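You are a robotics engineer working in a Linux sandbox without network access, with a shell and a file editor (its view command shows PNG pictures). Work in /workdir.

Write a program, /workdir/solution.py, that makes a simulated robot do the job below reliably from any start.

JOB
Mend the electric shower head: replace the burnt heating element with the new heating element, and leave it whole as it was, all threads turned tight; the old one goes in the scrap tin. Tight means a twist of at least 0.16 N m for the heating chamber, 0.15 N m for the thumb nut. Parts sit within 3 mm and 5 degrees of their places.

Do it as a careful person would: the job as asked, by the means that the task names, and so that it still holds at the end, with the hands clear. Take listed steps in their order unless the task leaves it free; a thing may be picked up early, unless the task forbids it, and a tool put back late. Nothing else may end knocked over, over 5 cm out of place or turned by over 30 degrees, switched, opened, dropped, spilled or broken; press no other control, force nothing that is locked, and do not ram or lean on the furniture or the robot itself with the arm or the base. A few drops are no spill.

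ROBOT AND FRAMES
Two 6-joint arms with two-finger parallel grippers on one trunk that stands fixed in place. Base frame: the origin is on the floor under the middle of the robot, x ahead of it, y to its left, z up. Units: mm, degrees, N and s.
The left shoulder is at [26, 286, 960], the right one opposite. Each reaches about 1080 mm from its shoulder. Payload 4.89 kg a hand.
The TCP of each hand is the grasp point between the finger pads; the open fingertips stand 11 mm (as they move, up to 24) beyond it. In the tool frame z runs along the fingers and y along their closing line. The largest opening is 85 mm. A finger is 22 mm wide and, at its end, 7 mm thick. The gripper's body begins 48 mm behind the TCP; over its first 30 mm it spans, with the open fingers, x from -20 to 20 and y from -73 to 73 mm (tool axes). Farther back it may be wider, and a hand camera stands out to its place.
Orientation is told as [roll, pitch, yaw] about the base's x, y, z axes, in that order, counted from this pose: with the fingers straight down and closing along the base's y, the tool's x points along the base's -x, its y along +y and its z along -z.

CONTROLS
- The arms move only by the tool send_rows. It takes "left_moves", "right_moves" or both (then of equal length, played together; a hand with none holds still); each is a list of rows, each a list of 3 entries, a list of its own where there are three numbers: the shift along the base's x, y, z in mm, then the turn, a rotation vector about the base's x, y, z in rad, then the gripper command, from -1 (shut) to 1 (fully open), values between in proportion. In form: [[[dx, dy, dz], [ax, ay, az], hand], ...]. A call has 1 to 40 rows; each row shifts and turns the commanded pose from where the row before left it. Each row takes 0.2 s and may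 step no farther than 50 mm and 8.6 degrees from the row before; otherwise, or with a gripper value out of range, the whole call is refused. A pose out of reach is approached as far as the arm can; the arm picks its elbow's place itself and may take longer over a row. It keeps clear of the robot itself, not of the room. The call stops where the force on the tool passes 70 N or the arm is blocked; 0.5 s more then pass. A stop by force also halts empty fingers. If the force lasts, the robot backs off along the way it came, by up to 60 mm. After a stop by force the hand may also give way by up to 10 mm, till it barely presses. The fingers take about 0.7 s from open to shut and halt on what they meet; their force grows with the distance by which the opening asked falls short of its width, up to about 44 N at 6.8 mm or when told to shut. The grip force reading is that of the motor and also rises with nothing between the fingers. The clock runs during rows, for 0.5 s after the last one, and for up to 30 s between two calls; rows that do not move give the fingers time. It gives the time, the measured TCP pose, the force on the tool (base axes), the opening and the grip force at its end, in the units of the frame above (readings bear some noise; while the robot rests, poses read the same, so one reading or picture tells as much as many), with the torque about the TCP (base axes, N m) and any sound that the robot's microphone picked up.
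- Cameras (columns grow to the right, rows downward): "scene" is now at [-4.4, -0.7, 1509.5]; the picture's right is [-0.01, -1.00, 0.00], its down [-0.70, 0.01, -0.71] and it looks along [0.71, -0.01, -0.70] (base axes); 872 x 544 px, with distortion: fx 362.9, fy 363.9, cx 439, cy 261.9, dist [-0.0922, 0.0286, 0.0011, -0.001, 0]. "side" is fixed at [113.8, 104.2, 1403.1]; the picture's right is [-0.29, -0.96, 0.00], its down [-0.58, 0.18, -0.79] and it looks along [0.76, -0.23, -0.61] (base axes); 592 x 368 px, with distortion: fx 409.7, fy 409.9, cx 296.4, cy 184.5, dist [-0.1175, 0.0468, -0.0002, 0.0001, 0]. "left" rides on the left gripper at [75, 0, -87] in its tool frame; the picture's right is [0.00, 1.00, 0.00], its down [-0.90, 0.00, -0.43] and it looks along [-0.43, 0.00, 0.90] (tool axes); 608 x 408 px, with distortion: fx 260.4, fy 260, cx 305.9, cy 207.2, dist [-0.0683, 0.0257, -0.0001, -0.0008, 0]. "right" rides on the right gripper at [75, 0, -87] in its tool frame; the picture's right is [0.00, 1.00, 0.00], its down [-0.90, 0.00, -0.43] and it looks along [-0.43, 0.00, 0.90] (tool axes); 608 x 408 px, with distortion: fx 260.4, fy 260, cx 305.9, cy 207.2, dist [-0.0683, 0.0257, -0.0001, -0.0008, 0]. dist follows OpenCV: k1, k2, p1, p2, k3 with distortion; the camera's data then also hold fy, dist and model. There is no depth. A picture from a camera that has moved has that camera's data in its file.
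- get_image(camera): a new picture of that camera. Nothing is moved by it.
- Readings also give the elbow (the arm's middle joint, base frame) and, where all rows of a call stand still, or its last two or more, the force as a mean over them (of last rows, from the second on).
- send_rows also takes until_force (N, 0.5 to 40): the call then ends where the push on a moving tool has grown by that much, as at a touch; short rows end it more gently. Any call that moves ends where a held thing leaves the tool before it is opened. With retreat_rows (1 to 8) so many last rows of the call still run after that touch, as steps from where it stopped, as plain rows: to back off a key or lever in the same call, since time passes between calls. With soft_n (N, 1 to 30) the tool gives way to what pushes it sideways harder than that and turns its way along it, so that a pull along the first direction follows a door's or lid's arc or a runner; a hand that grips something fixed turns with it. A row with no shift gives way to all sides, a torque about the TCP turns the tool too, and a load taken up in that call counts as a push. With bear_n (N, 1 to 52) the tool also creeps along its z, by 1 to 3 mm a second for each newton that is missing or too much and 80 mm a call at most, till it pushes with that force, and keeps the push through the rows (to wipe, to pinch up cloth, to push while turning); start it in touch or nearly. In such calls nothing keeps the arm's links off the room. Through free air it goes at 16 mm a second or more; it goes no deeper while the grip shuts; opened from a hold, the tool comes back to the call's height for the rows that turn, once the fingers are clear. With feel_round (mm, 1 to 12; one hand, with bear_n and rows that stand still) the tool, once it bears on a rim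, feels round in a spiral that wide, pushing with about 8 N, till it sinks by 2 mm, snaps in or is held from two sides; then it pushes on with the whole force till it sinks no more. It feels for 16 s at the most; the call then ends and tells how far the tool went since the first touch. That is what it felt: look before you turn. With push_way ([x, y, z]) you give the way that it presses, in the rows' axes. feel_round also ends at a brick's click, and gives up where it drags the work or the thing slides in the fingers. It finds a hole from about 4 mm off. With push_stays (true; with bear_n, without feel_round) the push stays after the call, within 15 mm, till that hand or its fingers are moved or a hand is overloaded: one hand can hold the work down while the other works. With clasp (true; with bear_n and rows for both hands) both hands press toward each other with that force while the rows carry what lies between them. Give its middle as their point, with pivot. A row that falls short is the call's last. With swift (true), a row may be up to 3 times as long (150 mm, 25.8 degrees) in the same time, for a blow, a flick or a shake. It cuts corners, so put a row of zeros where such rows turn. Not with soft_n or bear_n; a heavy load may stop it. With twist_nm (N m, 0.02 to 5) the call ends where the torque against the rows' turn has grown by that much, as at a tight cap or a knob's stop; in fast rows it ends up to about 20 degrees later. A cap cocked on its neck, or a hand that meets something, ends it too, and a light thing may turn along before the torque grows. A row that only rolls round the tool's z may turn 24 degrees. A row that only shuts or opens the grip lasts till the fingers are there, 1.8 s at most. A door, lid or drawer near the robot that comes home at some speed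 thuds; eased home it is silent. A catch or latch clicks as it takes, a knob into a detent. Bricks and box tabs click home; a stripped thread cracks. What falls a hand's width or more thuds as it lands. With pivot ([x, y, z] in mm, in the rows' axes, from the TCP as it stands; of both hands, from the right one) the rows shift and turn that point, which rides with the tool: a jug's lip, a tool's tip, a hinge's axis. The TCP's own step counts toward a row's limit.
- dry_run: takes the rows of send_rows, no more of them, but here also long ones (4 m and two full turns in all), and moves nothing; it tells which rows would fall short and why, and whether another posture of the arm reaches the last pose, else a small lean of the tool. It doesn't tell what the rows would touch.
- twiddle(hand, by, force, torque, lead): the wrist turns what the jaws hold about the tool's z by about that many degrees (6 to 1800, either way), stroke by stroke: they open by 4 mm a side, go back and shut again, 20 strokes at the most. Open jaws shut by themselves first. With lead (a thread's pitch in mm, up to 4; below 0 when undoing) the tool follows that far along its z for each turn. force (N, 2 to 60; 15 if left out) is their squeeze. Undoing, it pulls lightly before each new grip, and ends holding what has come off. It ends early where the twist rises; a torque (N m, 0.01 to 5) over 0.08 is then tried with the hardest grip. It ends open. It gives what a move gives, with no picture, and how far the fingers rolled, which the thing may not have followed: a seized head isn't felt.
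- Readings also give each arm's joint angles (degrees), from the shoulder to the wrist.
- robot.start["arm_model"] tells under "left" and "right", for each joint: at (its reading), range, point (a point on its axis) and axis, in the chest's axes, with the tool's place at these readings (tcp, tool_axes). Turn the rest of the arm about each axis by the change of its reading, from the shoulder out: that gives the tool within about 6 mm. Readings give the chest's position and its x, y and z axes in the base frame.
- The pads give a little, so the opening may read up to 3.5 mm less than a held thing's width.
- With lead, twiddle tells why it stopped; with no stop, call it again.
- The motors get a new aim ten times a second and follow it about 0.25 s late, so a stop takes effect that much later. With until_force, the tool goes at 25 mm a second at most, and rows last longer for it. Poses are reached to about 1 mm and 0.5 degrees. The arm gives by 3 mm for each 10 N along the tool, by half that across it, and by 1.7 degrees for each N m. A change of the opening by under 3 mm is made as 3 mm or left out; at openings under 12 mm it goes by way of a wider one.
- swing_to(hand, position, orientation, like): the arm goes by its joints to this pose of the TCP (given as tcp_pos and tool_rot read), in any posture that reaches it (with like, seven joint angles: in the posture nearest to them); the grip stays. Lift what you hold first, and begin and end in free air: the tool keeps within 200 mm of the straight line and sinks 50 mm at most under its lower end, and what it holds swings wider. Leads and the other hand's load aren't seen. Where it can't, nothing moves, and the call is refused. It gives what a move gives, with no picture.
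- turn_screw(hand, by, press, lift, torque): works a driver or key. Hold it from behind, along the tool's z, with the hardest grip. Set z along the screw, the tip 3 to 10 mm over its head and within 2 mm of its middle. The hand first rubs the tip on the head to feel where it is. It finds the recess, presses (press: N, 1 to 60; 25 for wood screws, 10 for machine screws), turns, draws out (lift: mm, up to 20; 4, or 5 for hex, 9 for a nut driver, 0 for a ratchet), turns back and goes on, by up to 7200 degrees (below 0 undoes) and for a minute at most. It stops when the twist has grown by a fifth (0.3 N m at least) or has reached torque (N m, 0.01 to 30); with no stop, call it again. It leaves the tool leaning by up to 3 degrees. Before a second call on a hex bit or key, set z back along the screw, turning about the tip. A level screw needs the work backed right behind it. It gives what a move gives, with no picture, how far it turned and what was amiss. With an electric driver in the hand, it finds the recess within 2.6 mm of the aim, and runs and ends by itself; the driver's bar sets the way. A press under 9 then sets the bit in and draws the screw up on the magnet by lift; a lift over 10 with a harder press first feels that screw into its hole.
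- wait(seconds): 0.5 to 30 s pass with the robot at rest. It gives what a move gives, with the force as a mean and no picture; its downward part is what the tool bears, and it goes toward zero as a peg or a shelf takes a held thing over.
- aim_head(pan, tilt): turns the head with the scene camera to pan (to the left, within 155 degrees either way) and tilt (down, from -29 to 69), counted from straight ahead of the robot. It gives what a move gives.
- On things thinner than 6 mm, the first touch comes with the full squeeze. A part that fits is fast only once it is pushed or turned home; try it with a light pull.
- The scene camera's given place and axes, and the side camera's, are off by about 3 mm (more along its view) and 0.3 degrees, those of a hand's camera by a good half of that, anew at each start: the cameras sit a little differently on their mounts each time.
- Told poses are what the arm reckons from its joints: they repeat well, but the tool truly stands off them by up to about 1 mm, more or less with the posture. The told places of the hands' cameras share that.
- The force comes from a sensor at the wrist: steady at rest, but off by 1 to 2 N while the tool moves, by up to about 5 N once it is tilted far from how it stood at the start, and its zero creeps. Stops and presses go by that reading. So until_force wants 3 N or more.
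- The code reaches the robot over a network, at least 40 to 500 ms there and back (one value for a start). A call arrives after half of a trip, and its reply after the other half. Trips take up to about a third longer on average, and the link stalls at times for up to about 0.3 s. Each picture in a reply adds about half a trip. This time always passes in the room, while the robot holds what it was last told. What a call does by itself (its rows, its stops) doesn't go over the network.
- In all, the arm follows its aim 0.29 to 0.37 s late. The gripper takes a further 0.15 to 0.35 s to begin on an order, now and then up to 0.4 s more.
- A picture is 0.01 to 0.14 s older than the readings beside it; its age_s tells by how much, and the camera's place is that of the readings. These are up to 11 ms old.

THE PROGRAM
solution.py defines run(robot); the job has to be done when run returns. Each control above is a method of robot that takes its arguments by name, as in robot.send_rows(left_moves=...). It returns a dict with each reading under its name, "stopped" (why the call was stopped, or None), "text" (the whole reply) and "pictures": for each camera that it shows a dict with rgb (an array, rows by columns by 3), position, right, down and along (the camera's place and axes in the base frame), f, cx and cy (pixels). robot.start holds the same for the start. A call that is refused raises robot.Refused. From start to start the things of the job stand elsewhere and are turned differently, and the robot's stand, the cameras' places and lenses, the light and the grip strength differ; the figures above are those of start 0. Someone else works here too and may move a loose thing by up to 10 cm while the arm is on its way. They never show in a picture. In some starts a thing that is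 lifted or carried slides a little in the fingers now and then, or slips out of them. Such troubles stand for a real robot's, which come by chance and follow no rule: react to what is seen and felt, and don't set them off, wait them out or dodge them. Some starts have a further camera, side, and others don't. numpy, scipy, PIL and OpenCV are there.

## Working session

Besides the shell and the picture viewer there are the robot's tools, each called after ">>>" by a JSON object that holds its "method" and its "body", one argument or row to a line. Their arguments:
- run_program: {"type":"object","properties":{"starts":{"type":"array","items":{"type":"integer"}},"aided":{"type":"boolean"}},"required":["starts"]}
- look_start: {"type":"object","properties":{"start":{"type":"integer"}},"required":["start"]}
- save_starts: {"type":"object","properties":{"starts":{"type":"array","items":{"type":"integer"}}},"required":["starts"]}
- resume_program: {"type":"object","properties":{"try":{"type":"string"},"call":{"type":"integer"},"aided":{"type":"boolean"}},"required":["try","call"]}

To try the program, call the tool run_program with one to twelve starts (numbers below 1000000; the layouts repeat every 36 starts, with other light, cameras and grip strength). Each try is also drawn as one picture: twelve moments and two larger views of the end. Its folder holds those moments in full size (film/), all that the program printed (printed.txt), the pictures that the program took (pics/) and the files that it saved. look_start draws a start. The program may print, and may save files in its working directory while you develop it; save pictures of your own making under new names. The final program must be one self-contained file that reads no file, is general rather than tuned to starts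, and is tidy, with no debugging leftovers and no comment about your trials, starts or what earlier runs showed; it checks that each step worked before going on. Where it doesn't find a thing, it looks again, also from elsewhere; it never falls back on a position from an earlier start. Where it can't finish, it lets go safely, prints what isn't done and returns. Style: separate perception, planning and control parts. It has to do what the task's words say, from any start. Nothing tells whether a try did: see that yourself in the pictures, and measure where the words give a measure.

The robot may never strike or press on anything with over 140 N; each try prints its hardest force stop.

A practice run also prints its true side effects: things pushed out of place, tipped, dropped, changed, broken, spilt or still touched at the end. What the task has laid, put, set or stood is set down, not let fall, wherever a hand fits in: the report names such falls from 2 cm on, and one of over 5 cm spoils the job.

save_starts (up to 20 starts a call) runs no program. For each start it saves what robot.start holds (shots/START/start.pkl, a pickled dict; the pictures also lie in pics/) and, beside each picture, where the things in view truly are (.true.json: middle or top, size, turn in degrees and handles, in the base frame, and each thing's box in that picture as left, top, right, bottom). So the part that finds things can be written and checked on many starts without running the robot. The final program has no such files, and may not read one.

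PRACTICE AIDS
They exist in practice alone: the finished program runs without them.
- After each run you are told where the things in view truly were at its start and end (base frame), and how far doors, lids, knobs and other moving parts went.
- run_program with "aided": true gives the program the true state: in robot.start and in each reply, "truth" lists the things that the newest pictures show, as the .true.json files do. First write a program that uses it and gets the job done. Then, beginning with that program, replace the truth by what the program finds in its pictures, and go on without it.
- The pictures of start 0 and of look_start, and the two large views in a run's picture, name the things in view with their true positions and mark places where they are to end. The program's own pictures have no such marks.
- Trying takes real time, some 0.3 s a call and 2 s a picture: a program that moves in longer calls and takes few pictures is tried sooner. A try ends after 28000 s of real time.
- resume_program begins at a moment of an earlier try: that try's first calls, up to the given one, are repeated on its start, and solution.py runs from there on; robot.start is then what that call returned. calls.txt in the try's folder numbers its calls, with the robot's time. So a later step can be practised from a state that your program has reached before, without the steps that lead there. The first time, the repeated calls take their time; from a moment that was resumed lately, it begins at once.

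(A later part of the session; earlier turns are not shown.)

```bash
cd /workdir; cat src/30_see.py src/33_shape.py
```

```text
# ======================================================================================
# Perception
# ======================================================================================

FAINT_EDGE = 0.014      # change of colour for each pixel that grain and noise stay under


def ramp(values, low, high):
    """0 at low and 1 at high, whichever of them is the larger."""
    return np.clip((values - low) / (high - low), 0.0, 1.0)


class View:
    """One picture with its camera, its colours and the pixels that the robot itself hides."""

    def __init__(self, picture, arms, hand=None):
        """arms maps each hand to (pose, opening, ball centres, ball radii); hand is the one it rides on."""
        self.rgb = np.asarray(picture["rgb"], np.float32) / 255
        self.focal = np.array([picture["f"], picture.get("fy", picture["f"])])
        self.middle = np.array([picture["cx"], picture["cy"]])
        self.dist = np.array(picture.get("dist", np.zeros(5)), float)
        self.told_position = np.array(picture["position"], float)
        self.told_axes = np.array([picture["right"], picture["down"], picture["along"]], float).T
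        self.position, self.axes = self.told_position, self.told_axes
        self.arms, self.hand = arms, hand
        self.tool = arms[hand][0] if hand else None
        self.in_the_way = ()
        self._maps = {}

    def correct(self, mount):
        """Apply the error of the camera's mount: a shift and a rotation vector in the tool's axes."""
        self.position = self.told_position + self.tool.axes @ mount[:3]
        self.axes = Rotation.from_rotvec(self.tool.axes @ mount[3:]).as_matrix() @ self.told_axes
        return self

    def _masked_anew(self, **changes):
        view = copy(self)
        vars(view).update(changes, _maps={name: image for name, image in self._maps.items() if name != "clear"})
        return view

    def close_up(self):
        """The view of what the hand holds, which the other arm does not hide."""
        return self._masked_anew(arms={self.hand: self.arms[self.hand]})

    def past(self, grasp):
        """The view of what lies beyond a held part."""
        pose = grasp.pose(self.tool)
        return self._masked_anew(in_the_way=[pose.point(np.concatenate([ring(radius + 1, low), ring(radius + 1, high)]))
                                             for radius, low, high in grasp.part.steps])

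    def between(self, posts):
        """The view of what is not behind some upright cylinders (x, y, radius, top)."""
        return self._masked_anew(in_the_way=[np.concatenate([ring(radius + 2, TABLE_Z), ring(radius + 2, top)]) + (x, y, 0)
                                             for x, y, radius, top in posts])

    def pixel_size(self, point):
        return float(np.linalg.norm(point - self.position) / self.focal[0])

    def in_picture(self, point, margin):
        """Whether a point is in the field of view, or within some mm of it."""
        return bool(np.all(np.abs(self.project(point) - self.middle) < self.middle + margin / self.pixel_size(point)))

    def project(self, points):
        """Pixels of points; those far outside the field of view come out far outside the picture."""
        local = (np.asarray(points, float) - self.position) @ self.axes
        depth = np.maximum(local[..., 2], 1e-3)
        x, y = local[..., 0] / depth, local[..., 1] / depth
        r2 = np.minimum(x * x + y * y, 3.0)
        k1, k2, p1, p2, k3 = self.dist
        gain = 1 + r2 * (k1 + r2 * (k2 + r2 * k3))
        x, y = np.clip(x, -9, 9), np.clip(y, -9, 9)
        bent = np.stack([x * gain + 2 * p1 * x * y + p2 * (r2 + 2 * x * x),
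                         y * gain + p1 * (r2 + 2 * y * y) + 2 * p2 * x * y], -1)
        return bent * self.focal + self.middle

    def rays(self, pixels):
        matrix = np.array([[self.focal[0], 0, self.middle[0]], [0, self.focal[1], self.middle[1]], [0, 0, 1]])
        flat = cv2.undistortPointsIter(np.asarray(pixels, float).reshape(-1, 1, 2), matrix, self.dist,
                                       None, None, (3, 30, 1e-7)).reshape(-1, 2)
        return np.column_stack([flat, np.ones(len(flat))]) @ self.axes.T

    def on_level(self, pixels, z):
        """Where the rays of these pixels meet the level z."""
        rays = self.rays(pixels)
        return self.position + rays * ((z - self.position[2]) / rays[:, 2:])

    @staticmethod
    def read(image, pixels):
        """Values of an image between its pixels; zero outside it."""
        shape = pixels.shape[:-1]
        flat = pixels.reshape(-1, 2).astype(np.float32)
        flat = np.concatenate([flat, np.zeros((1024 - len(flat) % 1024, 2), np.float32)]).reshape(-1, 1024, 2)
        values = cv2.remap(image, flat, None, cv2.INTER_LINEAR, borderMode=cv2.BORDER_CONSTANT)
        return values.reshape((-1,) + image.shape[2:])[:int(np.prod(shape))].reshape(shape + image.shape[2:])

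    def map(self, name):
        """An image that tells for each pixel how far it is 'clear' of the robot or of some colour, or its 'slant'."""
        if name not in self._maps:
            self._maps.update({"clear": self._clear, "slant": self._slant}.get(name, self._colours)())
        return self._maps[name]

    def _slant(self):
        """The way in which the colour changes, as a vector of twice the angle that is short where it is faint."""
        smooth = cv2.GaussianBlur(np.sqrt(self.rgb + 0.02), (0, 0), 0.7)
        dx, dy = (cv2.Sobel(smooth, -1, *order, scale=1 / 8) for order in ((1, 0), (0, 1)))
        xx, yy, xy = (cv2.GaussianBlur((a * b).sum(2), (0, 0), 0.8) for a, b in ((dx, dx), (dy, dy), (dx, dy)))
        return dict(slant=np.dstack([xx - yy, 2 * xy]) / (xx + yy + FAINT_EDGE ** 2)[..., None])

    def edges_near(self, pixels, normals, reach):
        """Along each normal, the offset of the sharpest change of colour within reach, and how plain it is."""
        offsets = np.arange(-reach - 1.0, reach + 1.01, 0.25)
        across = pixels[:, None] + normals[:, None] * offsets[:, None]
        along = normals[:, None, ::-1] * (1, -1)
        colours = np.mean([self.read(self.rgb, across + along * side) for side in (-1.0, 0.0, 1.0)], 0)
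        change = np.linalg.norm(ndimage.gaussian_filter1d(colours, 2.2, axis=1, order=1, mode="nearest"), axis=2) * 4
        peaks = (change[:, 1:-1] > change[:, :-2]) & (change[:, 1:-1] >= change[:, 2:]) & (np.abs(offsets[1:-1]) <= reach)
        best = np.argmax(peaks * change[:, 1:-1] * np.exp(-(offsets[1:-1] / reach) ** 2), 1)
        rows = np.arange(len(best))
        before, top, after = (change[rows, best + step] for step in range(3))
        between = 0.125 * (after - before) / np.maximum(2 * top - before - after, 1e-9)
        plain = peaks[rows, best] * ramp(top, FAINT_EDGE, 4 * FAINT_EDGE) * (self.read(self.map("clear"), pixels) > 0.99)
        return offsets[best + 1] + np.clip(between, -0.25, 0.25), plain

    def _colours(self):
        hue, sat, val = cv2.split(cv2.cvtColor(cv2.GaussianBlur(self.rgb, (0, 0), 0.7), cv2.COLOR_RGB2HSV))
        hue = wrap(hue - 90) + 90

        def hues(low, high, soft):
            return ramp(hue, low - soft, low) * ramp(hue, high + soft, high)

        # Cameras differ in their colour cast, so wood is told by the tint that most of the tan pixels have.
        # Where it is overexposed, it turns pale and yellow.
        tan = hues(24.5, 46, 3) * ramp(sat, 0.18, 0.27) * ramp(sat, 0.74, 0.64) * self.map("clear") > 0.5
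        wood_hue, wood_sat = (np.median(hue[tan]), np.median(sat[tan])) if tan.mean() > 0.05 else (31.0, 0.45)
        tint = sat / wood_sat / (1 - 0.5 * ramp(val, 0.94, 1.0))
        maps = dict(
            wood=hues(min(wood_hue - 6, 26), 61, 3) * ramp(tint, 0.58, 0.72) * ramp(sat, 0.76, 0.66) * ramp(val, 0.15, 0.28),
            floor=hues(13, 22, 3) * ramp(sat, 0.55, 0.68),
            red=hues(-12, 10, 5) * ramp(sat, 0.30, 0.48) * ramp(val, 0.06, 0.14))
        return {name: image.astype(np.float32) for name, image in maps.items()}

    def _clear(self):
        clear = np.ones(self.rgb.shape[:2], np.uint8)
        solids = list(self.in_the_way)
        for hand, (pose, opening, centres, radii) in self.arms.items():
            if hand == self.hand:
                solids += [pose.point(corners) for corners in gripper_solids(opening)]
            else:
                solids += [self._outline(centre, radius + 3) for centre, radius in zip(centres, radii)]
        for points in solids:
            points = points[(points - self.position) @ self.axes[:, 2] > 5]
            if len(points) > 2:
                cv2.fillConvexPoly(clear, cv2.convexHull(np.round(self.project(points)).astype(np.int32)), 0)
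        return dict(clear=cv2.erode(clear, np.ones((5, 5)), borderValue=0).astype(np.float32))

    def _outline(self, centre, radius):
        sight = centre - self.position
        across = np.linalg.svd(sight[None])[2][1:]
        return centre + ring(radius * 1.08, 0, 12)[:, :2] @ across


def gripper_solids(opening):
    """Corners (tool frame) of convex pieces that cover the gripper as its own camera sees it."""
    half, tip = opening / 2, finger_reach(opening)

    def plate(outline, x=11.0):
        return np.array([(x, y, z) for y, z in outline], float)

    pad = [(y, z) for y in (half, half + 7.5) for z in (tip - 3, tip - 38)]
    heel = [(half + 6, tip - 11), (half + 11.5, tip - 13), (half + 15, tip - 45), (half, tip - 45)]
    links = [(half - 1, tip - 42), (half + 32, tip - 44), (half + 34, tip - 52), (max(63, half + 34), -62), (min(half - 2, 16), -62)]
    fingers = [np.concatenate([plate(pad), plate(pad, -9.0)]), plate(heel), plate(links)]
    return [plate(product((-30, 30), (-52, -66)))] + [piece * (1, side, 1) for piece in fingers for side in (1, -1)]


@dataclass(frozen=True, eq=False)
class Turned:
    """A round piece. Its profile of (radius, height) goes up the outside and inward over the top."""
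    profile: tuple
    place: Pose = Pose(np.zeros(3), np.eye(3))

    def lifted(self, height):
        return Turned(self.profile, self.place.raised(height))

    def strokes(self, eye):
        """Short pieces (n by 2 by 3) of the rims and outlines that show from there."""
        profile, eye = np.array(self.profile, float), self.place.local(eye)
        runs = np.diff(profile, axis=0)
        normals = runs[:, ::-1] * (1, -1) / np.linalg.norm(runs, axis=1, keepdims=True)
        toward, far, strokes = np.arctan2(eye[1], eye[0]), np.hypot(*eye[:2]), []

        def spot(radius, z, angle):
            return np.stack(np.broadcast_arrays(radius * np.cos(toward + angle), radius * np.sin(toward + angle), z), -1)

        for (radius, z), below, above in zip(profile[1:], normals, normals[1:]):
            angles = np.linspace(0, 2 * np.pi, int(14 + 1.6 * radius), endpoint=False)
            lower, upper = (n[0] * (far * np.cos(angles) - radius) + n[1] * (eye[2] - z) > 0 for n in (below, above))
            convex = below[0] * above[1] > below[1] * above[0]
            shown = convex & ((lower != upper) | (lower & upper & (below @ above < 0.6)))
            strokes.append(spot(radius, z, angles[shown, None] + (-0.02, 0.02)))
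        for start, run, normal in zip(profile, runs, normals):
            cosine = (start[0] - normal[1] * (eye[2] - start[1]) / max(normal[0], 1e-6)) / max(far, 1e-6)
            count = int(np.linalg.norm(run) / 4)
            if normal[0] > 0.3 and abs(cosine) < 1 and count:
                points = start + run * ((np.arange(count)[:, None, None] + [[0.45], [0.55]]) / count)
                strokes += [spot(points[..., 0], points[..., 1], side * np.arccos(cosine)) for side in (-1, 1)]
        return self.place.point(np.concatenate(strokes))

    def hides(self, points, eye):
        """Which of some points lie behind this piece."""
        points, eye = self.place.local(points), self.place.local(eye)
        hidden = np.zeros(len(points), bool)
        for start, end in zip(self.profile, self.profile[1:]):
            for radius, z in np.linspace(start, end, 2 + int((end[1] - start[1]) / 5)) if end[1] > start[1] else ():
                share = (z - points[:, 2]) / (eye[2] - points[:, 2])
                crossing = points[:, :2] + share[:, None] * (eye[:2] - points[:, :2])
                hidden |= (share > 1e-3) & (share < 1) & (np.linalg.norm(crossing, axis=1) < radius - 0.4)
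        return hidden


@dataclass(frozen=True, eq=False)
class Oblong:
    """A level rectangular edge without its corners. With a depth, the lower edges of its near sides show too."""
    length: float
    width: float
    z: float
    corner: float = 1.5
    depth: float = 0.0

    def strokes(self, eye):
        strokes = []
        for axis, side in product((0, 1), (-1, 1)):
            aside, half = np.roll((self.length / 2, self.width / 2), axis)
            heights = [self.z] + [self.z - self.depth] * bool(self.depth and side * eye[axis] > aside + 0.1 * eye[2])
            for z, along in product(heights, np.linspace(self.corner - half, half - self.corner, int(3 + half / 3))):
                strokes.append([(*np.roll((side * aside, along + step), axis), z) for step in (-0.2, 0.2)])
        return np.array(strokes)

    def hides(self, points, eye):
        return np.zeros(len(points), bool)


@dataclass(frozen=True, eq=False)
class Shape:
    """How a thing looks: its pieces, the hindmost first, and pieces in front of them whose edges do not count."""
    pieces: tuple
    screens: tuple = ()
    period: float = 0.0     # the turn after which it looks the same again, unless it is round

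    def strokes(self, view, pose):
        """Short pieces of the edges that a view shows of the thing in a pose, in the thing's own frame."""
        eye, strokes = pose.local(view.position), np.zeros((0, 2, 3))
        for piece in self.pieces + self.screens:
            if piece not in self.screens:
                strokes = np.concatenate([strokes, piece.strokes(eye)])
            strokes = strokes[~piece.hides(strokes.mean(1), eye)]
        return strokes


def drum(radius, low, high, hole=0.0):
    return Turned(((0, low), (radius, low), (radius, high), (hole, high)) + (((hole, high - 3),) if hole else ()))


def on_its_side(part):
    wall = [(radius - 0.2, z) for radius, low, high in part.steps for z in (low, high)]
    return Shape((Turned(((0, 0), *wall, (0, part.height)), part.on_its_side),), period=360)


PIPE = Turned(((PIPE_RADIUS, PIPE_START), (PIPE_RADIUS, PIPE_END), (0, PIPE_END)), Pose(UP * PIPE_HEIGHT, turn(LEFTWARD, 90)))
BODY_WALL = ((0, 0), (44, 0), (49.7, 12), (50.3, 26), (50.3, BODY_HEIGHT))
FACE_WALL = ((48.8, 18), (47.1, 35.6), (0, 35.6))
FACE_HUB = drum(14.3, 36, 47.8, 4.7)
ELEMENT = (drum(12.1, 9, 41), drum(12.15, 41, 53))
SHAPES = {
    NUT: Shape((drum(13.05, 0, 14, 4.5),)),
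    SEAL: Shape((drum(11.4, 0, 8, 4.8),)),
    FACE: Shape((Turned(((0, 0), (50.2, 0)) + FACE_WALL), FACE_HUB)),
    SIEVE: Shape((drum(32, 0, 2.6), drum(11, 2.6, 14, 4.8))),
    CHAMBER: Shape((drum(23.9, 0, 58), drum(3.8, 58, 103.5))),
    OLD: Shape(ELEMENT), NEW: Shape(ELEMENT)}
SEATED_SHAPES = {**SHAPES, FACE: Shape((Turned(FACE_WALL), FACE_HUB))}
LYING_SHAPES = {part: on_its_side(part) for part in (CHAMBER, OLD, NEW)}
SPARE = Shape(tuple(piece.lifted(ELEMENT_IN_BLOCK) for piece in ELEMENT))
BLOCK = Shape((Oblong(BLOCK_SIDE, BLOCK_SIDE, BLOCK_BASE), Oblong(BLOCK_STEP, BLOCK_STEP, BLOCK_TOP)) + SPARE.pieces, period=90)
SLOT = Shape((Oblong(15.5, 9.3, BLOCK_TOP),), period=180)
TIN = Shape((Oblong(TIN_LENGTH - 1, TIN_WIDTH - 1, TIN_RIM, corner=12, depth=TIN_RIM - 1),), period=180)


def part_shape(part, lying):
    return (LYING_SHAPES if lying else SHAPES)[part]


def head_shape(fitted):
    """The shower head, without its pipe, with some of its parts on it."""
    def on_seat(part, count=None):
        return tuple(piece.lifted(part.seat) for piece in SHAPES[part].pieces[:count] if part in fitted)

    if FACE in fitted:
        wall = BODY_WALL + tuple((radius, z + FACE.seat) for radius, z in FACE_WALL)
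        pieces = (Turned(wall), FACE_HUB.lifted(FACE.seat)) + on_seat(SEAL) + on_seat(NUT)
    else:
        pieces = (Turned(BODY_WALL + ((46.8, BODY_HEIGHT), (46.8, BODY_HEIGHT - 5))),)
        if CHAMBER in fitted:
            pieces += on_seat(CHAMBER, 1) + on_seat(SIEVE)
        else:
            pieces += (drum(19.5, RING_TOP - 12, RING_TOP, 15.5),) + on_seat(OLD) + on_seat(NEW)
    if CHAMBER in fitted and NUT not in fitted:
        pieces += (drum(3.8, max([SIEVE.seat] + [part.seat + part.height for part in fitted if part is not CHAMBER]), STUD_TOP - 0.5),)
    return Shape(pieces)
```

```bash
cd /workdir; cat src/35_find.py src/38_table.py
```

```text
TILE = 60.0         # side of the squares in which the table is searched
LIKE = 0.48         # least share of a shape's edges that a picture of the thing bears out


def normals_of(ends):
    """Unit normals of strokes that are given by the pixels of their ends."""
    normals = (ends[:, 1] - ends[:, 0])[:, ::-1] * (1, -1)
    return normals / np.maximum(np.linalg.norm(normals, axis=1, keepdims=True), 1e-9)


def edge_scores(view, shape, pose, shifts=np.zeros((1, 3)), most=1000, in_sight=0.35):
    """For each shift of a pose, the share of the shape's edges that a view bears out."""
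    strokes = pose.point(shape.strokes(view, pose))
    strokes = strokes[::1 + len(strokes) // most]
    x, y = normals_of(view.project(strokes)).T
    pixels = view.project(strokes.mean(1) + shifts[:, None])
    clear = view.read(view.map("clear"), pixels)
    agreement = np.sum(view.read(view.map("slant"), pixels) * np.stack([x * x - y * y, 2 * x * y], 1), -1)
    return (clear * agreement).sum(1) / np.maximum(clear.sum(1), max(in_sight * len(strokes), 18))


def fit_edges(views, shape, place, guess, spread, reaches=(2.5, 1.5)):
    """The values, near a guess, for which the shape's edges lie best on those seen; place(values, view) is its pose."""
    values = guess = np.array(guess, float)
    for reach in reaches:
        seen = []
        for view in views:
            pose = place(values, view)
            strokes = shape.strokes(view, pose)
            ends = view.project(pose.point(strokes))
            normals = normals_of(ends)
            offsets, plain = view.edges_near(ends.mean(1), normals, reach)
            seen.append((view, strokes.mean(1), ends.mean(1) + normals * offsets[:, None], normals * plain[:, None]))

        def misfit(trial):
            misses = [np.sum((view.project(place(trial, view).point(points)) - pixels) * normals, 1)
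                      for view, points, pixels, normals in seen]
            misses = np.concatenate(misses) / 0.4
            return np.concatenate([misses / (1 + misses ** 2) ** 0.4, (trial - guess) / spread])

        values = least_squares(misfit, values, x_scale=spread, xtol=1e-6, ftol=1e-5).x
    return values


def fit_spot(view, shape, spot, spread=(4.0, 4.0, 4.0)):
    def trial(values):
        return replace(spot, xy=values[:2], yaw=values[2])

    return trial(fit_edges([view], shape, lambda values, _: trial(values).pose, [*spot.xy, spot.yaw], spread))


def level(places):
    return np.insert(np.reshape(places, (-1, 2)), 2, 0, axis=1)


def match(view, shape, guess, in_sight=0.35):
    """The shape's best fit to a view within a few pixels of a guess, however it is turned, as (score, spot)."""
    pixel = view.pixel_size(guess.point(0, 0, 30))
    shifts = level(grid((0, 0), 6 + 2 * pixel, 6 + 2 * pixel, 1.3 * pixel))
    yaws = guess.yaw + np.arange(-shape.period / 2, shape.period / 2 or 1, 2.5 * pixel + 1)
    scores = np.array([edge_scores(view, shape, replace(guess, yaw=yaw).pose, shifts, 300, in_sight) for yaw in yaws])
    best_yaw, best_shift = np.unravel_index(np.argmax(scores), scores.shape)
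    spot = fit_spot(view, shape, replace(guess, xy=guess.xy + shifts[best_shift, :2], yaw=yaws[best_yaw]))
    return edge_scores(view, shape, spot.pose, in_sight=in_sight)[0], spot


def red_patch_scores(view, places):
    """For each place, how far a view shows a red patch of the tin's size there."""
    def share(*rings):
        points = np.concatenate([ring(radius, TABLE_Z + z, 12) for radius, z in rings])
        return view.read(view.map("red"), view.project(level(places)[:, None] + points)).mean(1)

    return share((20, TIN_RIM), (40, TIN_RIM), (54, TIN_RIM)) - share((85, 10))


def likely_places(view, shape, tiles, count=4):
    """The places in some square tiles of the table, none close to another, where a view is most like a shape."""
    sought = SPARE if shape is BLOCK else shape
    yaws = range(0, 180, 15) if sought.period else [0]
    places, scores, found = [np.zeros((0, 2))], [np.zeros(0)], []
    for middle in tiles:
        if view.in_picture(at(middle, TABLE_Z), TILE):
            step = 4.0 if shape is TIN else 1.6 * view.pixel_size(at(middle, TABLE_Z + 30))
            shifts = level(grid((0, 0), TILE / 2, TILE / 2, step))
            places.append(middle + shifts[:, :2])
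            scores.append(red_patch_scores(view, places[-1]) if shape is TIN else
                          np.max([edge_scores(view, sought, Spot(middle, yaw).pose, shifts, 90, 0.6) for yaw in yaws], 0))
    places, scores = np.concatenate(places), np.concatenate(scores)
    while len(found) < count and scores.max(initial=0) > 0.1:
        found.append(places[np.argmax(scores)])
        scores[np.linalg.norm(places - found[-1], axis=1) < 15] = 0
    return found


def find_near(view, shape, guess):
    """Where a thing is, if that is within a few mm of a guess, else None."""
    score, spot = match(view, shape, guess)
    return spot if score > LIKE else None


def find_within(views, shape, tiles, others=()):
    """Where a thing is in some tiles of the table, but not at other things' places; None if it is not seen."""
    found = []
    for view in views:
        matches = [match(view, shape, Spot(xy), 0.6) for xy in likely_places(view, shape, tiles)
                   if all(distance(xy, other) > 25 for other in others)]
        found += [(score, spot, view) for score, spot in matches if score > LIKE - 0.04]

    def support(spot):
        return sum(max([score - 0.35 for score, each, seen_in in found if seen_in is view and distance(each.xy, spot.xy) < 50],
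                       default=0) for view in views)

    def worth(entry):
        score, spot, view = entry
        return support(spot) + score - 0.05 * view.pixel_size(spot.point(0, 0, 0))

    return max(found, key=worth)[1] if found else None


def stands_out(view, shape, pose):
    """By how much there is more bare wood round a shape than within it."""
    outline = view.project(pose.point(shape.strokes(view, pose).mean(1)))
    middle, hull = outline.mean(0), cv2.convexHull(outline.astype(np.float32))[:, 0]
    inner, outer = (middle + scale * (pixels - middle) for scale, pixels in ((0.6, outline), (1.4, hull)))
    clear = view.read(view.map("clear"), outer)
    return clear @ view.read(view.map("wood"), outer) / (clear.sum() + 1) - view.read(view.map("wood"), inner).mean()


def find_part(view, part, tiles):
    """Where a part stands or lies in some tiles of the table; None if it is not plainly seen."""
    found = []
    for lying in [False] * part.stands + [True] * (part in LYING_SHAPES):
        shape = part_shape(part, lying)
        for score, spot in (match(view, shape, Spot(xy), 0.6) for xy in likely_places(view, shape, tiles)):
            if score > LIKE and stands_out(view, shape, spot.pose) > 0.5:
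                found.append((score, replace(spot, lying=lying)))
    return max(found, key=lambda pair: pair[0])[1] if found else None


def find_on_face(view, part, head):
    """Where a small part stands on the fitted spray face, turned toward its hub; None if it is not seen there."""
    shifts = grid((0, 0), 44, 44, 1.0).reshape(-1, 2)
    shifts = shifts[np.abs(np.linalg.norm(shifts, axis=1) - 34) < 11]
    best = shifts[np.argmax(edge_scores(view, SHAPES[part], Spot(head.xy, base=FACE_TOP).pose, level(shifts), 90, 0.6))]
    return find_near(view, SHAPES[part], Spot(head.xy + best, bearing(best), base=FACE_TOP))


def with_pipe(fitted):
    return Shape((PIPE,) + head_shape(fitted).pieces)


def find_pipe(view, head, fitted):
    """The head's place with the way its pipe points, or None if the pipe is not seen."""
    shape = Shape((PIPE,), screens=head_shape(fitted).pieces[:1])
    yaws = np.arange(-180.0, 180.0, 1.5)
    scores = [edge_scores(view, shape, Spot(head.xy, yaw).pose, in_sight=0.6)[0] for yaw in yaws]
    return fit_spot(view, with_pipe(fitted), Spot(head.xy, yaws[np.argmax(scores)])) if max(scores) > LIKE else None


def find_head(view, tiles, fitted):
    """Where the head is in some tiles of the table, if it is seen there with its pipe."""
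    spot = find_within([view], head_shape(fitted), tiles)
    return spot and find_pipe(view, spot, fitted)


def calibrate(views, head, fitted):
    """From views of the head from all round: its place, and the error of the hand camera's mount."""
    def place(values, view):
        view.correct(values[3:])
        return Spot(values[:2], values[2]).pose

    values = fit_edges(views, with_pipe(fitted), place, [*head.xy, head.yaw] + [0.0] * 6,
                       np.array([5, 5, 5, 1.6, 1.6, 2.5, 0.003, 0.003, 0.003]), reaches=(4.0, 2.5, 1.5, 1.5))
    return Spot(values[:2], values[2]), values[3:]


def find_shift(view, shape, pose, lowest, highest):
    """How a shape is shifted from a pose, or None if it is not seen there.

    One picture hardly tells a shift up or down from one away from the camera, and only the first is likely."""
    rises = np.arange(lowest, highest + 0.1, 0.5)
    scores = edge_scores(view, shape, pose, rises[:, None] * UP) - 0.004 * np.abs(rises)
    shift = fit_edges([view], shape, lambda shift, _: pose.shifted(shift), UP * rises[np.argmax(scores)], np.array([0.2, 0.2, 2.5]))
    return shift if shift[2] > lowest - 1 and edge_scores(view, shape, pose.shifted(shift))[0] > 0.75 * LIKE else None


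def find_held(view, grasp):
    """How a part sits in the fingers now, given how it sat before, or None if it is not seen there."""
    shift = find_shift(view.close_up(), SHAPES[grasp.part], grasp.pose(view.tool), -12.0, 12.0)
    return None if shift is None else replace(grasp, foot=grasp.foot + shift @ view.tool.axes)


def find_seated(view, head, part):
    """How far over its seat in the head a part is, or None if it is not seen there."""
    shift = find_shift(view, SEATED_SHAPES[part], head.pose.raised(part.seat), -3.0, 14.0)
    return None if shift is None else float(shift[2])


def lies_in_tin(view, tin):
    """Whether something that is not red covers as much of the tin's floor as a heating element does."""
    cells = grid((0, 0), TIN_LENGTH / 2 - 6, TIN_WIDTH / 2 - 6, 1.0)
    low, high = (view.project(tin.pose.point(np.insert(cells, 2, z, axis=2))) for z in (15.0, TIN_RIM))
    behind_wall = cv2.convexHull(high.reshape(-1, 2).astype(np.float32))
    inside = np.zeros(view.rgb.shape[:2], np.float32)
    cv2.fillConvexPoly(inside, np.round(behind_wall).astype(np.int32), 1.0)
    covered = view.read(inside * view.map("clear") * (1 - view.map("red")), low) > 0.6
    return bool(ndimage.binary_opening(covered, iterations=3).sum() > OLD.width * OLD.height / 2)

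EDGE_BLUR = 40.0    # how far the table's edge may be from where it is made out


def depth_behind_front(cells):
    """How far each cell of a patch lies behind the longest of its sides that face the robot."""
    hull = cv2.approxPolyDP(cv2.convexHull(cells.astype(np.float32)), 20.0, True)[:, 0]
    sides = np.roll(hull, -1, 0) - hull
    inward = sides[:, ::-1] * (-1, 1) / np.linalg.norm(sides, axis=1, keepdims=True)
    front = np.argmax(np.linalg.norm(sides, axis=1) * (np.sum(inward * hull, 1) > 0))
    return np.maximum((cells - hull[front]) @ inward[front], 0)


def stretches(share, least):
    """The cells where some share is over a limit, but for specks and thin strips, as labelled stretches."""
    return ndimage.label(ndimage.binary_opening(ndimage.uniform_filter(share, 3) > least, iterations=2))[0]


class TableMap:
    """Where the table is bare, and where something tall stands on it."""
    STEP = 5.0
    CELLS = grid((725, -175), 525, 975, STEP)

    def __init__(self):
        self.seen, self.wood, self.floor = np.zeros((3, *self.CELLS.shape[:2]))
        self.bare = self.hull = self.top = self.room = None
        self.clutter = np.zeros((0, 4))

    def add(self, views):
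        """Take in what some views show. The table's top is the hull of the largest stretch of wood, less the floor."""
        for view in views:
            pixels = view.project(np.dstack([self.CELLS, np.full(self.wood.shape, TABLE_Z)]))
            seen = view.read(view.map("clear"), pixels)
            self.seen += seen
            self.wood += view.read(view.map("wood"), pixels) * seen
            self.floor += view.read(view.map("floor"), pixels) * seen
        wood, floor = stretches(self.wood / (self.seen + 0.3), 0.42), stretches(self.floor / (self.seen + 0.3), 0.3)
        if not wood.any():
            raise Failure("the table is not in sight")
        self.bare = wood == 1 + np.argmax(np.bincount(wood.ravel())[1:])
        corners = cv2.convexHull(np.argwhere(self.bare)[:, ::-1].astype(np.int32))
        self.hull = cv2.fillConvexPoly(np.zeros(self.bare.shape, np.uint8), corners, 1) > 0
        self.top = self.bare | self.hull & ~np.isin(floor, floor[~self.hull & (floor > 0)])

    def depth_in(self, region):
        return ndimage.distance_transform_edt(region) * self.STEP

    def sort_out(self, known):
        """Note as clutter (x, y, radius, top) what covers the table, but for known (xy, radius) things."""
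        covered = self.top & ~self.bare & (self.wood + self.floor <= 0.6 * self.seen)     # wood in deep shadow looks like floor
        for xy, radius in known:
            covered &= np.linalg.norm(self.CELLS - xy, axis=2) > radius
        covered = ndimage.binary_opening(covered, iterations=2)
        self.room = self.depth_in(self.top & ~covered)
        inland = covered & (self.depth_in(self.top) > EDGE_BLUR)
        labels, count = ndimage.label(covered & (self.depth_in(~inland) < EDGE_BLUR))
        posts = [np.zeros((0, 4))]
        for label in range(1, count + 1):
            patch = labels == label
            cells = self.CELLS[::3, ::3][patch[::3, ::3]]
            heights = np.full(len(cells), CLUTTER_HEIGHT)
            if patch.sum() * self.STEP ** 2 > LEAFLET_AREA:
                heights = np.minimum(heights + LEAFLET_SLOPE * depth_behind_front(cells), LEAFLET_HEIGHT)
            posts.append(np.column_stack([cells, np.full(len(cells), 12.0), TABLE_Z + heights]))
        self.clutter = np.concatenate(posts)

    def room_at(self, places):
        """Distance from each place to the table's edge or to clutter."""
        index = (np.reshape(places, (-1, 2)) - self.CELLS[0, 0]) / self.STEP
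        return ndimage.map_coordinates(self.room, index.T, order=1)

    def tiles(self, side=TILE):
        """The middles of square tiles that cover the table, but for its very edge."""
        every = slice(None, None, int(side / self.STEP))
        return self.CELLS[every, every][ndimage.binary_erosion(self.hull, iterations=6)[every, every]]
```

```bash
cd /workdir; cat src/45_plan.py src/50_control.py
```

```text
def gaps_to_posts(centres, radii, posts):
    """For each pose, the least gap between its balls and some upright cylinders, or AMPLE if it is wider."""
    gaps, spans = np.full(len(centres), AMPLE), radii[:, None] + AMPLE
    lows, highs = centres.min(0, initial=np.inf) - spans, centres.max(0, initial=-np.inf) + spans
    for ball, radius, low, high in zip(centres.swapaxes(0, 1), radii, lows, highs):
        near = posts[np.all((posts[:, :2] + posts[:, 2:3] > low[:2]) & (posts[:, :2] - posts[:, 2:3] < high[:2]), 1) & (posts[:, 3] > low[2])]
        if len(near):
            aside, above = cdist(ball[:, :2], near[:, :2]) - near[:, 2], ball[:, 2:] - near[:, 3]
            gap = np.where((aside > 0) & (above > 0), np.sqrt(aside ** 2 + above ** 2), np.maximum(aside, above))
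            gaps = np.minimum(gaps, gap.min(1) - radius)
    return gaps


def gaps_to_balls(centres, radii, other_centres, other_radii):
    gaps = cdist(centres.reshape(-1, 3), other_centres.reshape(-1, 3)).reshape(*centres.shape[:2], -1)
    return (gaps - radii[:, None] - other_radii).min((1, 2))


def unpacked(poses):
    return np.array([pose.position for pose in poses]), np.array([pose.axes for pose in poses])


def stand_off(hold, share=1.0):
    """A pose on the left hand's line of approach to the pipe. At its far end, the hand is higher than the head."""
    return hold.advanced(-90 * share).raised(60 * share)


class Planner:
    """Chooses poses and ways that an arm reaches, and that keep it clear of the things and of the other arm."""
    ARM_GAP = 8.0       # wanted between the two arms on top of what is wanted between an arm and a thing

    def __init__(self, layout, arms):
        self.layout, self.left, self.right = layout, arms["left"], arms["right"]
        self.tried_places = []

    def outward(self, xy):
        """The way from the right shoulder to a place."""
        return bearing(xy - self.right.model.shoulder[:2])

    def in_reach(self, xy, height):
        """Whether the upright right hand gets so high over a place."""
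        return bool(self.right.model.reaches(at(xy, TABLE_Z + height), tool_axes(self.outward(xy)))[0])

    def within_reach(self, xy, height):
        """The nearest place to another over which the upright right hand gets so high."""
        return self.right.model.drawn_in(Pose.upright(xy, TABLE_Z + height, self.outward(xy))).position[:2]

    def gaps(self, arm, poses, opening, grasp=None, but=(), spare=AT_EASE):
        """The room round the arm, and round what it holds, in each pose; far below zero if out of reach."""
        positions, axes = unpacked(poses)
        gaps = np.full(len(poses), -999.0)
        good = arm.model.reaches(positions, axes, spare)
        if good.any():
            centres, radii = arm.model.balls(positions[good], axes[good], opening, grasp)
            other = self.left if arm is self.right else self.right
            gaps[good] = np.minimum(gaps_to_posts(centres, radii, self.layout.obstacles(but)),
                                    gaps_to_balls(centres, radii, *other.balls()) - self.ARM_GAP)
        return gaps

    def ways(self, arm, goal, grasp):
        """Ways to a pose, as their corners, the lowest first. A long way leads over all that can be shifted."""
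        start = arm.pose
        if distance(start.position, goal.position) < 25:
            yield [goal]
        over_all = TABLE_Z + self.layout.tallest + HEADROOM + (grasp.foot[2] if grasp else finger_reach(0))
        for z in np.arange(over_all, TABLE_Z + 380, 20.0):
            up, over = start.at_least(z), goal.at_least(z)
            for between in ([], [Pose(up.position, goal.axes)], [Pose(over.position, start.axes)]):
                yield [arm.model.drawn_in(corner) for corner in (up, *between, over)] + [goal]

    def route(self, arm, goal, grasp=None, wanted=14.0):
        """Corners of a way through free air to a pose, or None."""
        start = arm.pose
        at_start, at_goal = self.gaps(arm, [start, goal], arm.opening, grasp, spare=IN_PASSING)
        for least in (wanted, wanted / 3) if at_goal > 0 else ():
            for corners in self.ways(arm, goal, grasp):
                poses = [pose for a, b in zip([start] + corners, corners) for pose in arm.model.glide(a, b, 12.0)]
                from_ends = cdist([pose.position for pose in poses], [start.position, goal.position])
                needed = np.minimum((0.1 * from_ends + (max(at_start, -30), at_goal)).min(1) - 1, least)
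                if np.all(self.gaps(arm, poses, arm.opening, grasp, spare=IN_PASSING) >= needed):
                    return corners
        return None

    def best_yaw(self, poses_at, opening, grasp=None, but=(), yaws=None, prefer=None):
        """The right hand's yaw whose poses, as poses_at(yaw) gives them, leave room, near a preferred one; and that room."""
        prefer = self.right.pose.yaw if prefer is None else prefer
        yaws = prefer + np.arange(-180.0, 180.0, 15.0) if yaws is None else np.asarray(yaws, float)
        poses = [pose for yaw in yaws for pose in poses_at(yaw)]
        gaps = self.gaps(self.right, poses, opening, grasp, but).reshape(len(yaws), -1).min(1)
        best = np.argmax(np.minimum(gaps, 16.0) - np.abs(wrap(yaws - prefer)) / 45.0)
        return float(yaws[best]), float(gaps[best])

    def way_to_take(self, part, spot, prefer):
        """The grasp and the yaw to take a part with, and the room that they leave. Upright fingers are preferred."""
        pose = self.layout.pose_of(part)
        if spot.lying:
            options = [(lean, [pose.yaw + 180 * (lean < 0)]) for lean in (60.0, -60.0, 78.0, -78.0)]
        elif spot.base:
            options = [(0.0, [spot.yaw, spot.yaw + 180])]
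        else:
            options = [(lean, None) for lean in (0.0, 15.0, 25.0, 35.0)]
        found = []
        for lean, yaws in options:
            grasp = Grasp.planned(part, lean)
            yaw, room = self.best_yaw(lambda yaw: [grasp.around(pose.raised(lift), yaw) for lift in LIFTS],
                                      self.right.opening, but=(part,), yaws=yaws, prefer=prefer)
            found.append((min(room, 16.0) - 14.0 * bool(lean), grasp, yaw, room))
        return max(found, key=lambda entry: entry[0])[1:]

    def can_lift(self, part, spot):
        """Whether the left arm is out of a part's way up from a spot."""
        centres, radii = self.left.balls()
        return gaps_to_posts(centres[None], radii, np.array([[*spot.xy, part.radius, TABLE_Z + CARRY_HEIGHT + part.height]]))[0] > 10

    def turned_back(self, xy):
        """The yaw from which the upright right hand has most room to turn clockwise over a place."""
        pose = Pose.upright(xy, TABLE_Z + STUD_TOP, self.outward(xy))
        return pose.yaw + self.right.model.wrist_angle(pose) + WRIST_RANGE

    def lookout(self, xy, side, grasp):
        """A pose from which the right hand's camera sees a place from above and from some side, or None."""
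        yaw = self.outward(xy) + side
        poses = [Pose.upright(xy - back * heading(yaw), TABLE_Z + height, yaw)
                 for back in (30, 90, 150, 210) for height in (220, 280)]
        gaps = self.gaps(self.right, poses, self.right.opening, grasp)
        return next((pose for pose, gap in zip(poses, gaps) if gap > 20), None)

    def waiting_pose(self, grasp):
        """A pose of the right hand over the head."""
        xy, z = self.layout.head.xy, TABLE_Z + CARRY_HEIGHT + (grasp.foot[2] if grasp else finger_reach(0))
        yaw, _ = self.best_yaw(lambda yaw: [Pose.upright(xy, z, yaw)], self.right.opening, grasp)
        return Pose.upright(xy, z, yaw)

    def work_poses(self):
        """Poses of the right hand that span its work at the head."""
        grasp = Grasp.planned(CHAMBER)
        return [grasp.upright(self.layout.head.xy, CHAMBER.seat + lift, yaw) for lift in (0, 50, 100) for yaw in range(0, 360, 20)]

    def hold_poses(self, right_poses):
        """Poses in which the left hand takes the pipe and leaves room for some poses of the right hand, the best first."""
        head, model = self.layout.head, self.left.model
        pipe, across, grip = at(heading(head.yaw), 0), at(heading(head.yaw + 90), 0), head.point(PIPE_GRIP, 0, PIPE_HEIGHT)
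        options = list(product(range(-12, 66, 4), range(-48, 49, 8), (0, 180)))
        poses = [Pose.upright(grip, grip[2] + 13.0, head.yaw + flip).turned(across, lean, grip).turned(pipe, roll, grip)
                 for lean, roll, flip in options]
        ways = [stand_off(pose, share) for share in (0, 0.15, 0.3, 0.5, 1) for pose in poses]
        good = np.flatnonzero(model.reaches(*unpacked(ways), AT_EASE * (1, 1, 1, 1, 1, 4)).reshape(5, -1).all(0))
        balls, radii = model.balls(*unpacked(ways), PIPE_OPENING)
        balls, posts = balls.reshape(5, len(poses), -1, 3)[:, good], self.layout.obstacles(but=("pipe",))
        right_balls, right_radii = self.right.model.balls(*unpacked(right_poses), CHAMBER.width + 16)
        to_things = np.min([gaps_to_posts(stage, radii, posts) for stage in balls], 0)
        to_table = (balls[..., 2] - radii).min((0, 2)) - TABLE_Z
        found = []
        for index in np.flatnonzero((to_things > 4) & (to_table > 1)):
            to_right = gaps_to_balls(balls[::2, index], radii, right_balls, np.tile(right_radii, len(right_poses))).min()
            lean, roll, _ = options[good[index]]
            if to_right > 8:
                room = min(to_things[index], 18) + min(to_table[index], 8) + min(to_right, 26)
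                found.append((room - abs(roll) / 5 - abs(lean - 50) / 10, poses[good[index]]))
        return [pose for _, pose in sorted(found, key=lambda pair: -pair[0])]

    def can_work(self):
        """Whether both hands can do their share where the head is."""
        return self.in_reach(self.layout.head.xy, CARRY_HEIGHT + FACE.hang) and bool(self.hold_poses(self.work_poses()))

    def work_spot(self, hold):
        """The nearest spot at which both hands can work on the head, and to which the left one can slide it from a hold."""
        layout, there = self.layout, copy(self)
        others, changes = layout.obstacles(but=("head",)), product(grid((0, 0), 90, 90, 15).reshape(-1, 2), (0, -12, 12, -24, 24))
        for shift, turn_by in sorted(changes, key=lambda change: np.linalg.norm(change[0]) + 1.5 * abs(change[1])):
            spot = Spot(layout.head.xy + shift, layout.head.yaw + turn_by)
            there.layout, end = replace(layout, head=spot), layout.head.carries(hold, spot)
            outline = spot.pose.point([(0, 0, 0), (-60, 0, 0), (PIPE_GRIP, 0, 0)])
            if (gaps_to_posts(outline[None], np.array([BODY_RADIUS, 16, 24]), others)[0] > 8 and layout.table.room_at(spot.xy)[0] > 60
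                    and there.gaps(self.left, [stand_off(end, share) for share in (0, 0.3, 1)], PIPE_OPENING, but=("pipe",)).min() > 3
                    and there.can_work()):
                return spot
        raise Failure("there is no place at which both hands reach the shower head")

    def can_leave(self, rest):
        """Whether the right arm is out of the left one's way from the pipe to its rest."""
        left, away = self.left, stand_off(self.left.aim)
        way = left.model.glide(left.aim, away, 20.0) + left.model.glide(away, rest, 40.0)
        centres, radii = left.model.balls(*unpacked(way), PIPE_OPENING)
        return np.nanmin(gaps_to_balls(centres, radii, *self.right.balls())) > 20

    def way_to_pipe(self, right_poses):
        """The best pose to hold the pipe in, and the left hand's way to its stand-off."""
        for pose in self.hold_poses(right_poses):
            corners = self.route(self.left, stand_off(pose), wanted=35.0)
            if corners:
                return pose, corners
        raise Failure("the left hand cannot reach the shower head's pipe")

    def resting_place(self, grasp):
        """A free spot near the head, not tried before and off the way to its pipe, with the yaw to set a part down in."""
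        part, head = grasp.part, self.layout.head
        places = grid(head.xy, 324, 324, 12).reshape(-1, 2)
        kept_free = [(*xy, 10) for xy in self.tried_places + [head.point(along, 0, 0)[:2] for along in (120, 150, 180)]]
        posts = np.concatenate([self.layout.obstacles()[:, :3], kept_free])
        room = np.minimum((cdist(places, posts[:, :2]) - posts[:, 2]).min(1), self.layout.table.room_at(places) - 15)
        reach = np.linalg.norm(places - self.right.model.shoulder[:2], axis=1)
        cost = np.linalg.norm(places - head.xy, axis=1) + np.maximum(reach - 820, 0)
        for margin, wanted in ((42, 15), (30, 10), (18, 6)):
            free = np.flatnonzero(room > part.radius + margin)
            for xy in places[free[np.argsort(cost[free])]][:250]:
                def column(yaw):
                    return [grasp.upright(xy, lift, yaw) for lift in LIFTS]

                if self.in_reach(xy, CARRY_HEIGHT + part.hang + 1):
                    yaw, gap = self.best_yaw(column, part.width + 26, grasp)
                    if gap > wanted:
                        self.tried_places.append(xy)
                        return Spot(xy, yaw)
        raise Failure(f"there is no free place for the {part.name}")

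    def tin_pose(self, grasp):
        """A pose that lays the held element, leaning far over, on the tin's floor."""
        tin, found = self.layout.tin, []
        for lean, way, flip in product(range(20, 56, 5), range(-90, 91, 15), (0, 180)):
            outward = self.outward(tin.xy) + way
            foot = at(tin.xy + 18 * heading(outward), TABLE_Z + TIN_FLOOR + 6)
            pose = grasp.around(Pose(foot, turn(UP, outward) @ turn(LEFTWARD, -lean)), outward + flip)
            gap = self.gaps(self.right, [pose, pose.raised(35), pose.raised(70)], grasp.part.width + 14, grasp).min()
            found.append((min(gap, 14.0) * 2 - abs(lean - 40) / 2 - abs(way) / 15 - flip / 90, gap, pose))
        _, gap, pose = max(found, key=lambda entry: entry[0])
        if gap < 1:
            raise Blocked("the scrap tin is out of reach")
        return pose


# ======================================================================================
# Control
# ======================================================================================

class Arm:
    """Moves one arm and its fingers, and gives its readings."""
    GIVE = 0.3      # mm for each N along the tool
    SLACK = 1.3     # how far the measured pose may be from the commanded one in free air

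    def __init__(self, rig, hand):
        self.rig, self.hand = rig, hand
        self.model = Kinematics(rig.readings, hand)
        self.aim, self.asked = self.pose, self.opening
        self.held_width = None
        self.idle_lift = self.idle_twist = 0.0

    def _reading(self, name):
        return self.rig.readings[f"{self.hand}_{name}"]

    @property
    def pose(self):
        return Pose(np.array(self._reading("tcp_pos"), float), tool_axes(*self._reading("tool_rot")[::-1]))

    @property
    def opening(self):
        return float(self._reading("gripper_width"))

    @property
    def lift(self):
        """The upward force on the tool."""
        return self._reading("wrist_force")[2] - self.idle_lift

    @property
    def twist(self):
        """The torque on the tool about the vertical."""
        return self._reading("ft_torque")[2] - self.idle_twist

    def tare(self):
        """Take the force and torque in free air as zero."""
        self.rest()
        self.idle_lift, self.idle_twist = self._reading("wrist_force")[2], self._reading("ft_torque")[2]

    def balls(self):
        centres, radii = self.model.balls(self.pose.position, self.pose.axes, self.opening)
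        return centres[0], radii

    def send(self, steps, still=0, **options):
        """Run steps of (shift, rotation vector), then rest for some rows. Returns why it stopped, or None."""
        fingers = float(np.clip(self.asked / 42.5 - 1, -1, 1))
        steps = list(steps) + [(np.zeros(3), np.zeros(3))] * still
        for first in range(0, len(steps), 40):
            batch = steps[first:first + 40]
            rows = [[shift.tolist(), rotation.tolist(), fingers] for shift, rotation in batch]
            reply = self.rig.call("send_rows", **{f"{self.hand}_moves": rows}, **options)
            stopped = reply["stopped"] or next((name for name in reply if "out of reach" in name), None)
            self._note(batch, stopped, options)
            if self.held_width and not self._holds(self.held_width):
                self.held_width = None
                raise Setback(f"what the {self.hand} hand held has slipped out")
            if stopped:
                return stopped
        return None

    def _note(self, steps, stopped, options):
        """Keep track of the commanded pose, which the measured one follows only roughly."""
        start, seen = self.aim, self.pose
        for shift, rotation in steps:
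            self.aim = Pose(self.aim.position + shift, Rotation.from_rotvec(rotation).as_matrix() @ self.aim.axes)
        line = self.aim.position - start.position
        if stopped and "row's line" in stopped and line.any():
            self.aim = start.shifted(line * ((seen.position - start.position) @ line) / (line @ line))
        elif stopped or not self.held_width and np.linalg.norm(seen.position - self.aim.position) > self.SLACK:
            self.aim = seen
        elif "bear_n" in options:
            self.aim = self.aim.raised(seen.position[2] - self.GIVE * options["bear_n"] - self.aim.position[2])

    def follow(self, poses, **options):
        steps = [(b.position - a.position, Rotation.from_matrix(b.axes @ a.axes.T).as_rotvec())
                 for a, b in zip([self.aim] + poses, poses)]
        return self.send(steps, **options)

    def move(self, corners, step=45.0):
        """Go through free air along straight lines, pausing at each corner."""
        poses, here = [], self.aim
        for corner in corners:
            if np.linalg.norm(corner.position - here.position) + 100 * np.abs(corner.axes - here.axes).max() > 0.3:
                poses += ([here] if poses else []) + self.model.glide(here, corner, step)
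                here = corner
        stopped = self.follow(poses)
        if not stopped and np.linalg.norm(self.pose.position - here.position) > self.SLACK:
            self.aim = self.pose
            stopped = self.follow(self.model.glide(self.aim, here, step))
        if stopped:
            raise Blocked(f"the {self.hand} hand was stopped on its way")

    def feel(self, goal, force, step=5.0):
        """Go slowly toward a pose, and tell whether something was touched on the way."""
        return bool(self.follow(self.model.glide(self.aim, goal, step), until_force=force))

    def nudge(self, height, step=1.5, still=2):
        """Raise (or lower) the commanded pose, whatever load the tool bears."""
        count = max(int(np.ceil(abs(height) / step)), 1)
        self.send([(UP * height / count, np.zeros(3))] * count, still)

    def ease(self):
        """Rise or sink till the tool hardly pushes or pulls."""
        for _ in range(5):
            if abs(self.lift) > 2.0:
                self.nudge(1.4 * self.GIVE * self.lift, 3.0, 3)

    def untwist(self):
        """Turn till the tool hardly twists."""
        self.rest()
        for _ in range(8):
            if abs(self.twist) > 0.06:
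                self.roll(1.5 * np.sign(self.twist), still=3)

    def tug(self):
        """Pull lightly at what the fingers hold, and tell whether it is fast."""
        start = self.pose.position[2]
        for _ in range(8):
            self.nudge(1.5, still=3)
            if self.lift < -3.5:
                self.ease()
                return True
            if self.pose.position[2] > start + 3.5:
                break
        return False

    def roll(self, degrees, rise=0.0, step=22.0, **options):
        """Turn the upright tool about the vertical, anticlockwise as seen from above. Returns why it stopped, or None."""
        count = max(int(np.ceil(abs(degrees) / step)), 1)
        return self.send([(UP * rise / count, UP * np.radians(degrees) / count)] * count, **options)

    def roll_room(self):
        """How far the upright tool can still turn clockwise (below zero) and anticlockwise."""
        wrist = self.model.wrist_angle(self.pose)
        return wrist - WRIST_RANGE, wrist + WRIST_RANGE

    def rest(self):
        """Stand still for a moment, so that the force readings are steady."""
        self.send([], still=3)

    def open(self, opening):
        self.asked, self.held_width = min(opening, 85.0), None
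        if abs(self.opening - self.asked) > 2:
            self.send([], still=2)

    def grip(self, width, squeeze=0.0):
        """Shut the fingers, and tell whether they hold something of that width."""
        self.asked = squeeze
        self.send([], still=2)
        self.held_width = width if self._holds(width) else None
        return bool(self.held_width)

    def _holds(self, width):
        return max(width - 4.5, self.asked + 1.2) < self.opening < width + 2.5


class Rig:
    """The robot, with its latest readings, its arms and its cameras."""

    def __init__(self, robot):
        self.robot, self.readings = robot, dict(robot.start)
        self.arms = {hand: Arm(self, hand) for hand in ("left", "right")}
        self.mount = np.zeros(6)
        self.heard = ""

    def call(self, control, **arguments):
        reply = getattr(self.robot, control)(**arguments)
        self.readings.update(reply)
        self.heard += str(reply.get("heard") or "")
        return reply

    def view(self, camera, picture):
        arms = {hand: (arm.pose, arm.opening, *arm.balls()) for hand, arm in self.arms.items()}
        view = View(picture, arms, camera if camera in arms else None)
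        return view.correct(self.mount) if camera == "right" else view

    def first_views(self):
        return [self.view(camera, picture) for camera, picture in self.robot.start["pictures"].items()]

    def look(self, camera):
        return self.view(camera, self.call("get_image", camera=camera)["pictures"][camera])

    def face(self, xy):
        """Turn the scene camera toward a place on the table."""
        sight = at(xy, TABLE_Z) - self.robot.start["pictures"]["scene"]["position"]
        self.call("aim_head", pan=bearing(sight), tilt=min(bearing((np.hypot(*sight[:2]), -sight[2])), 65.0))
```

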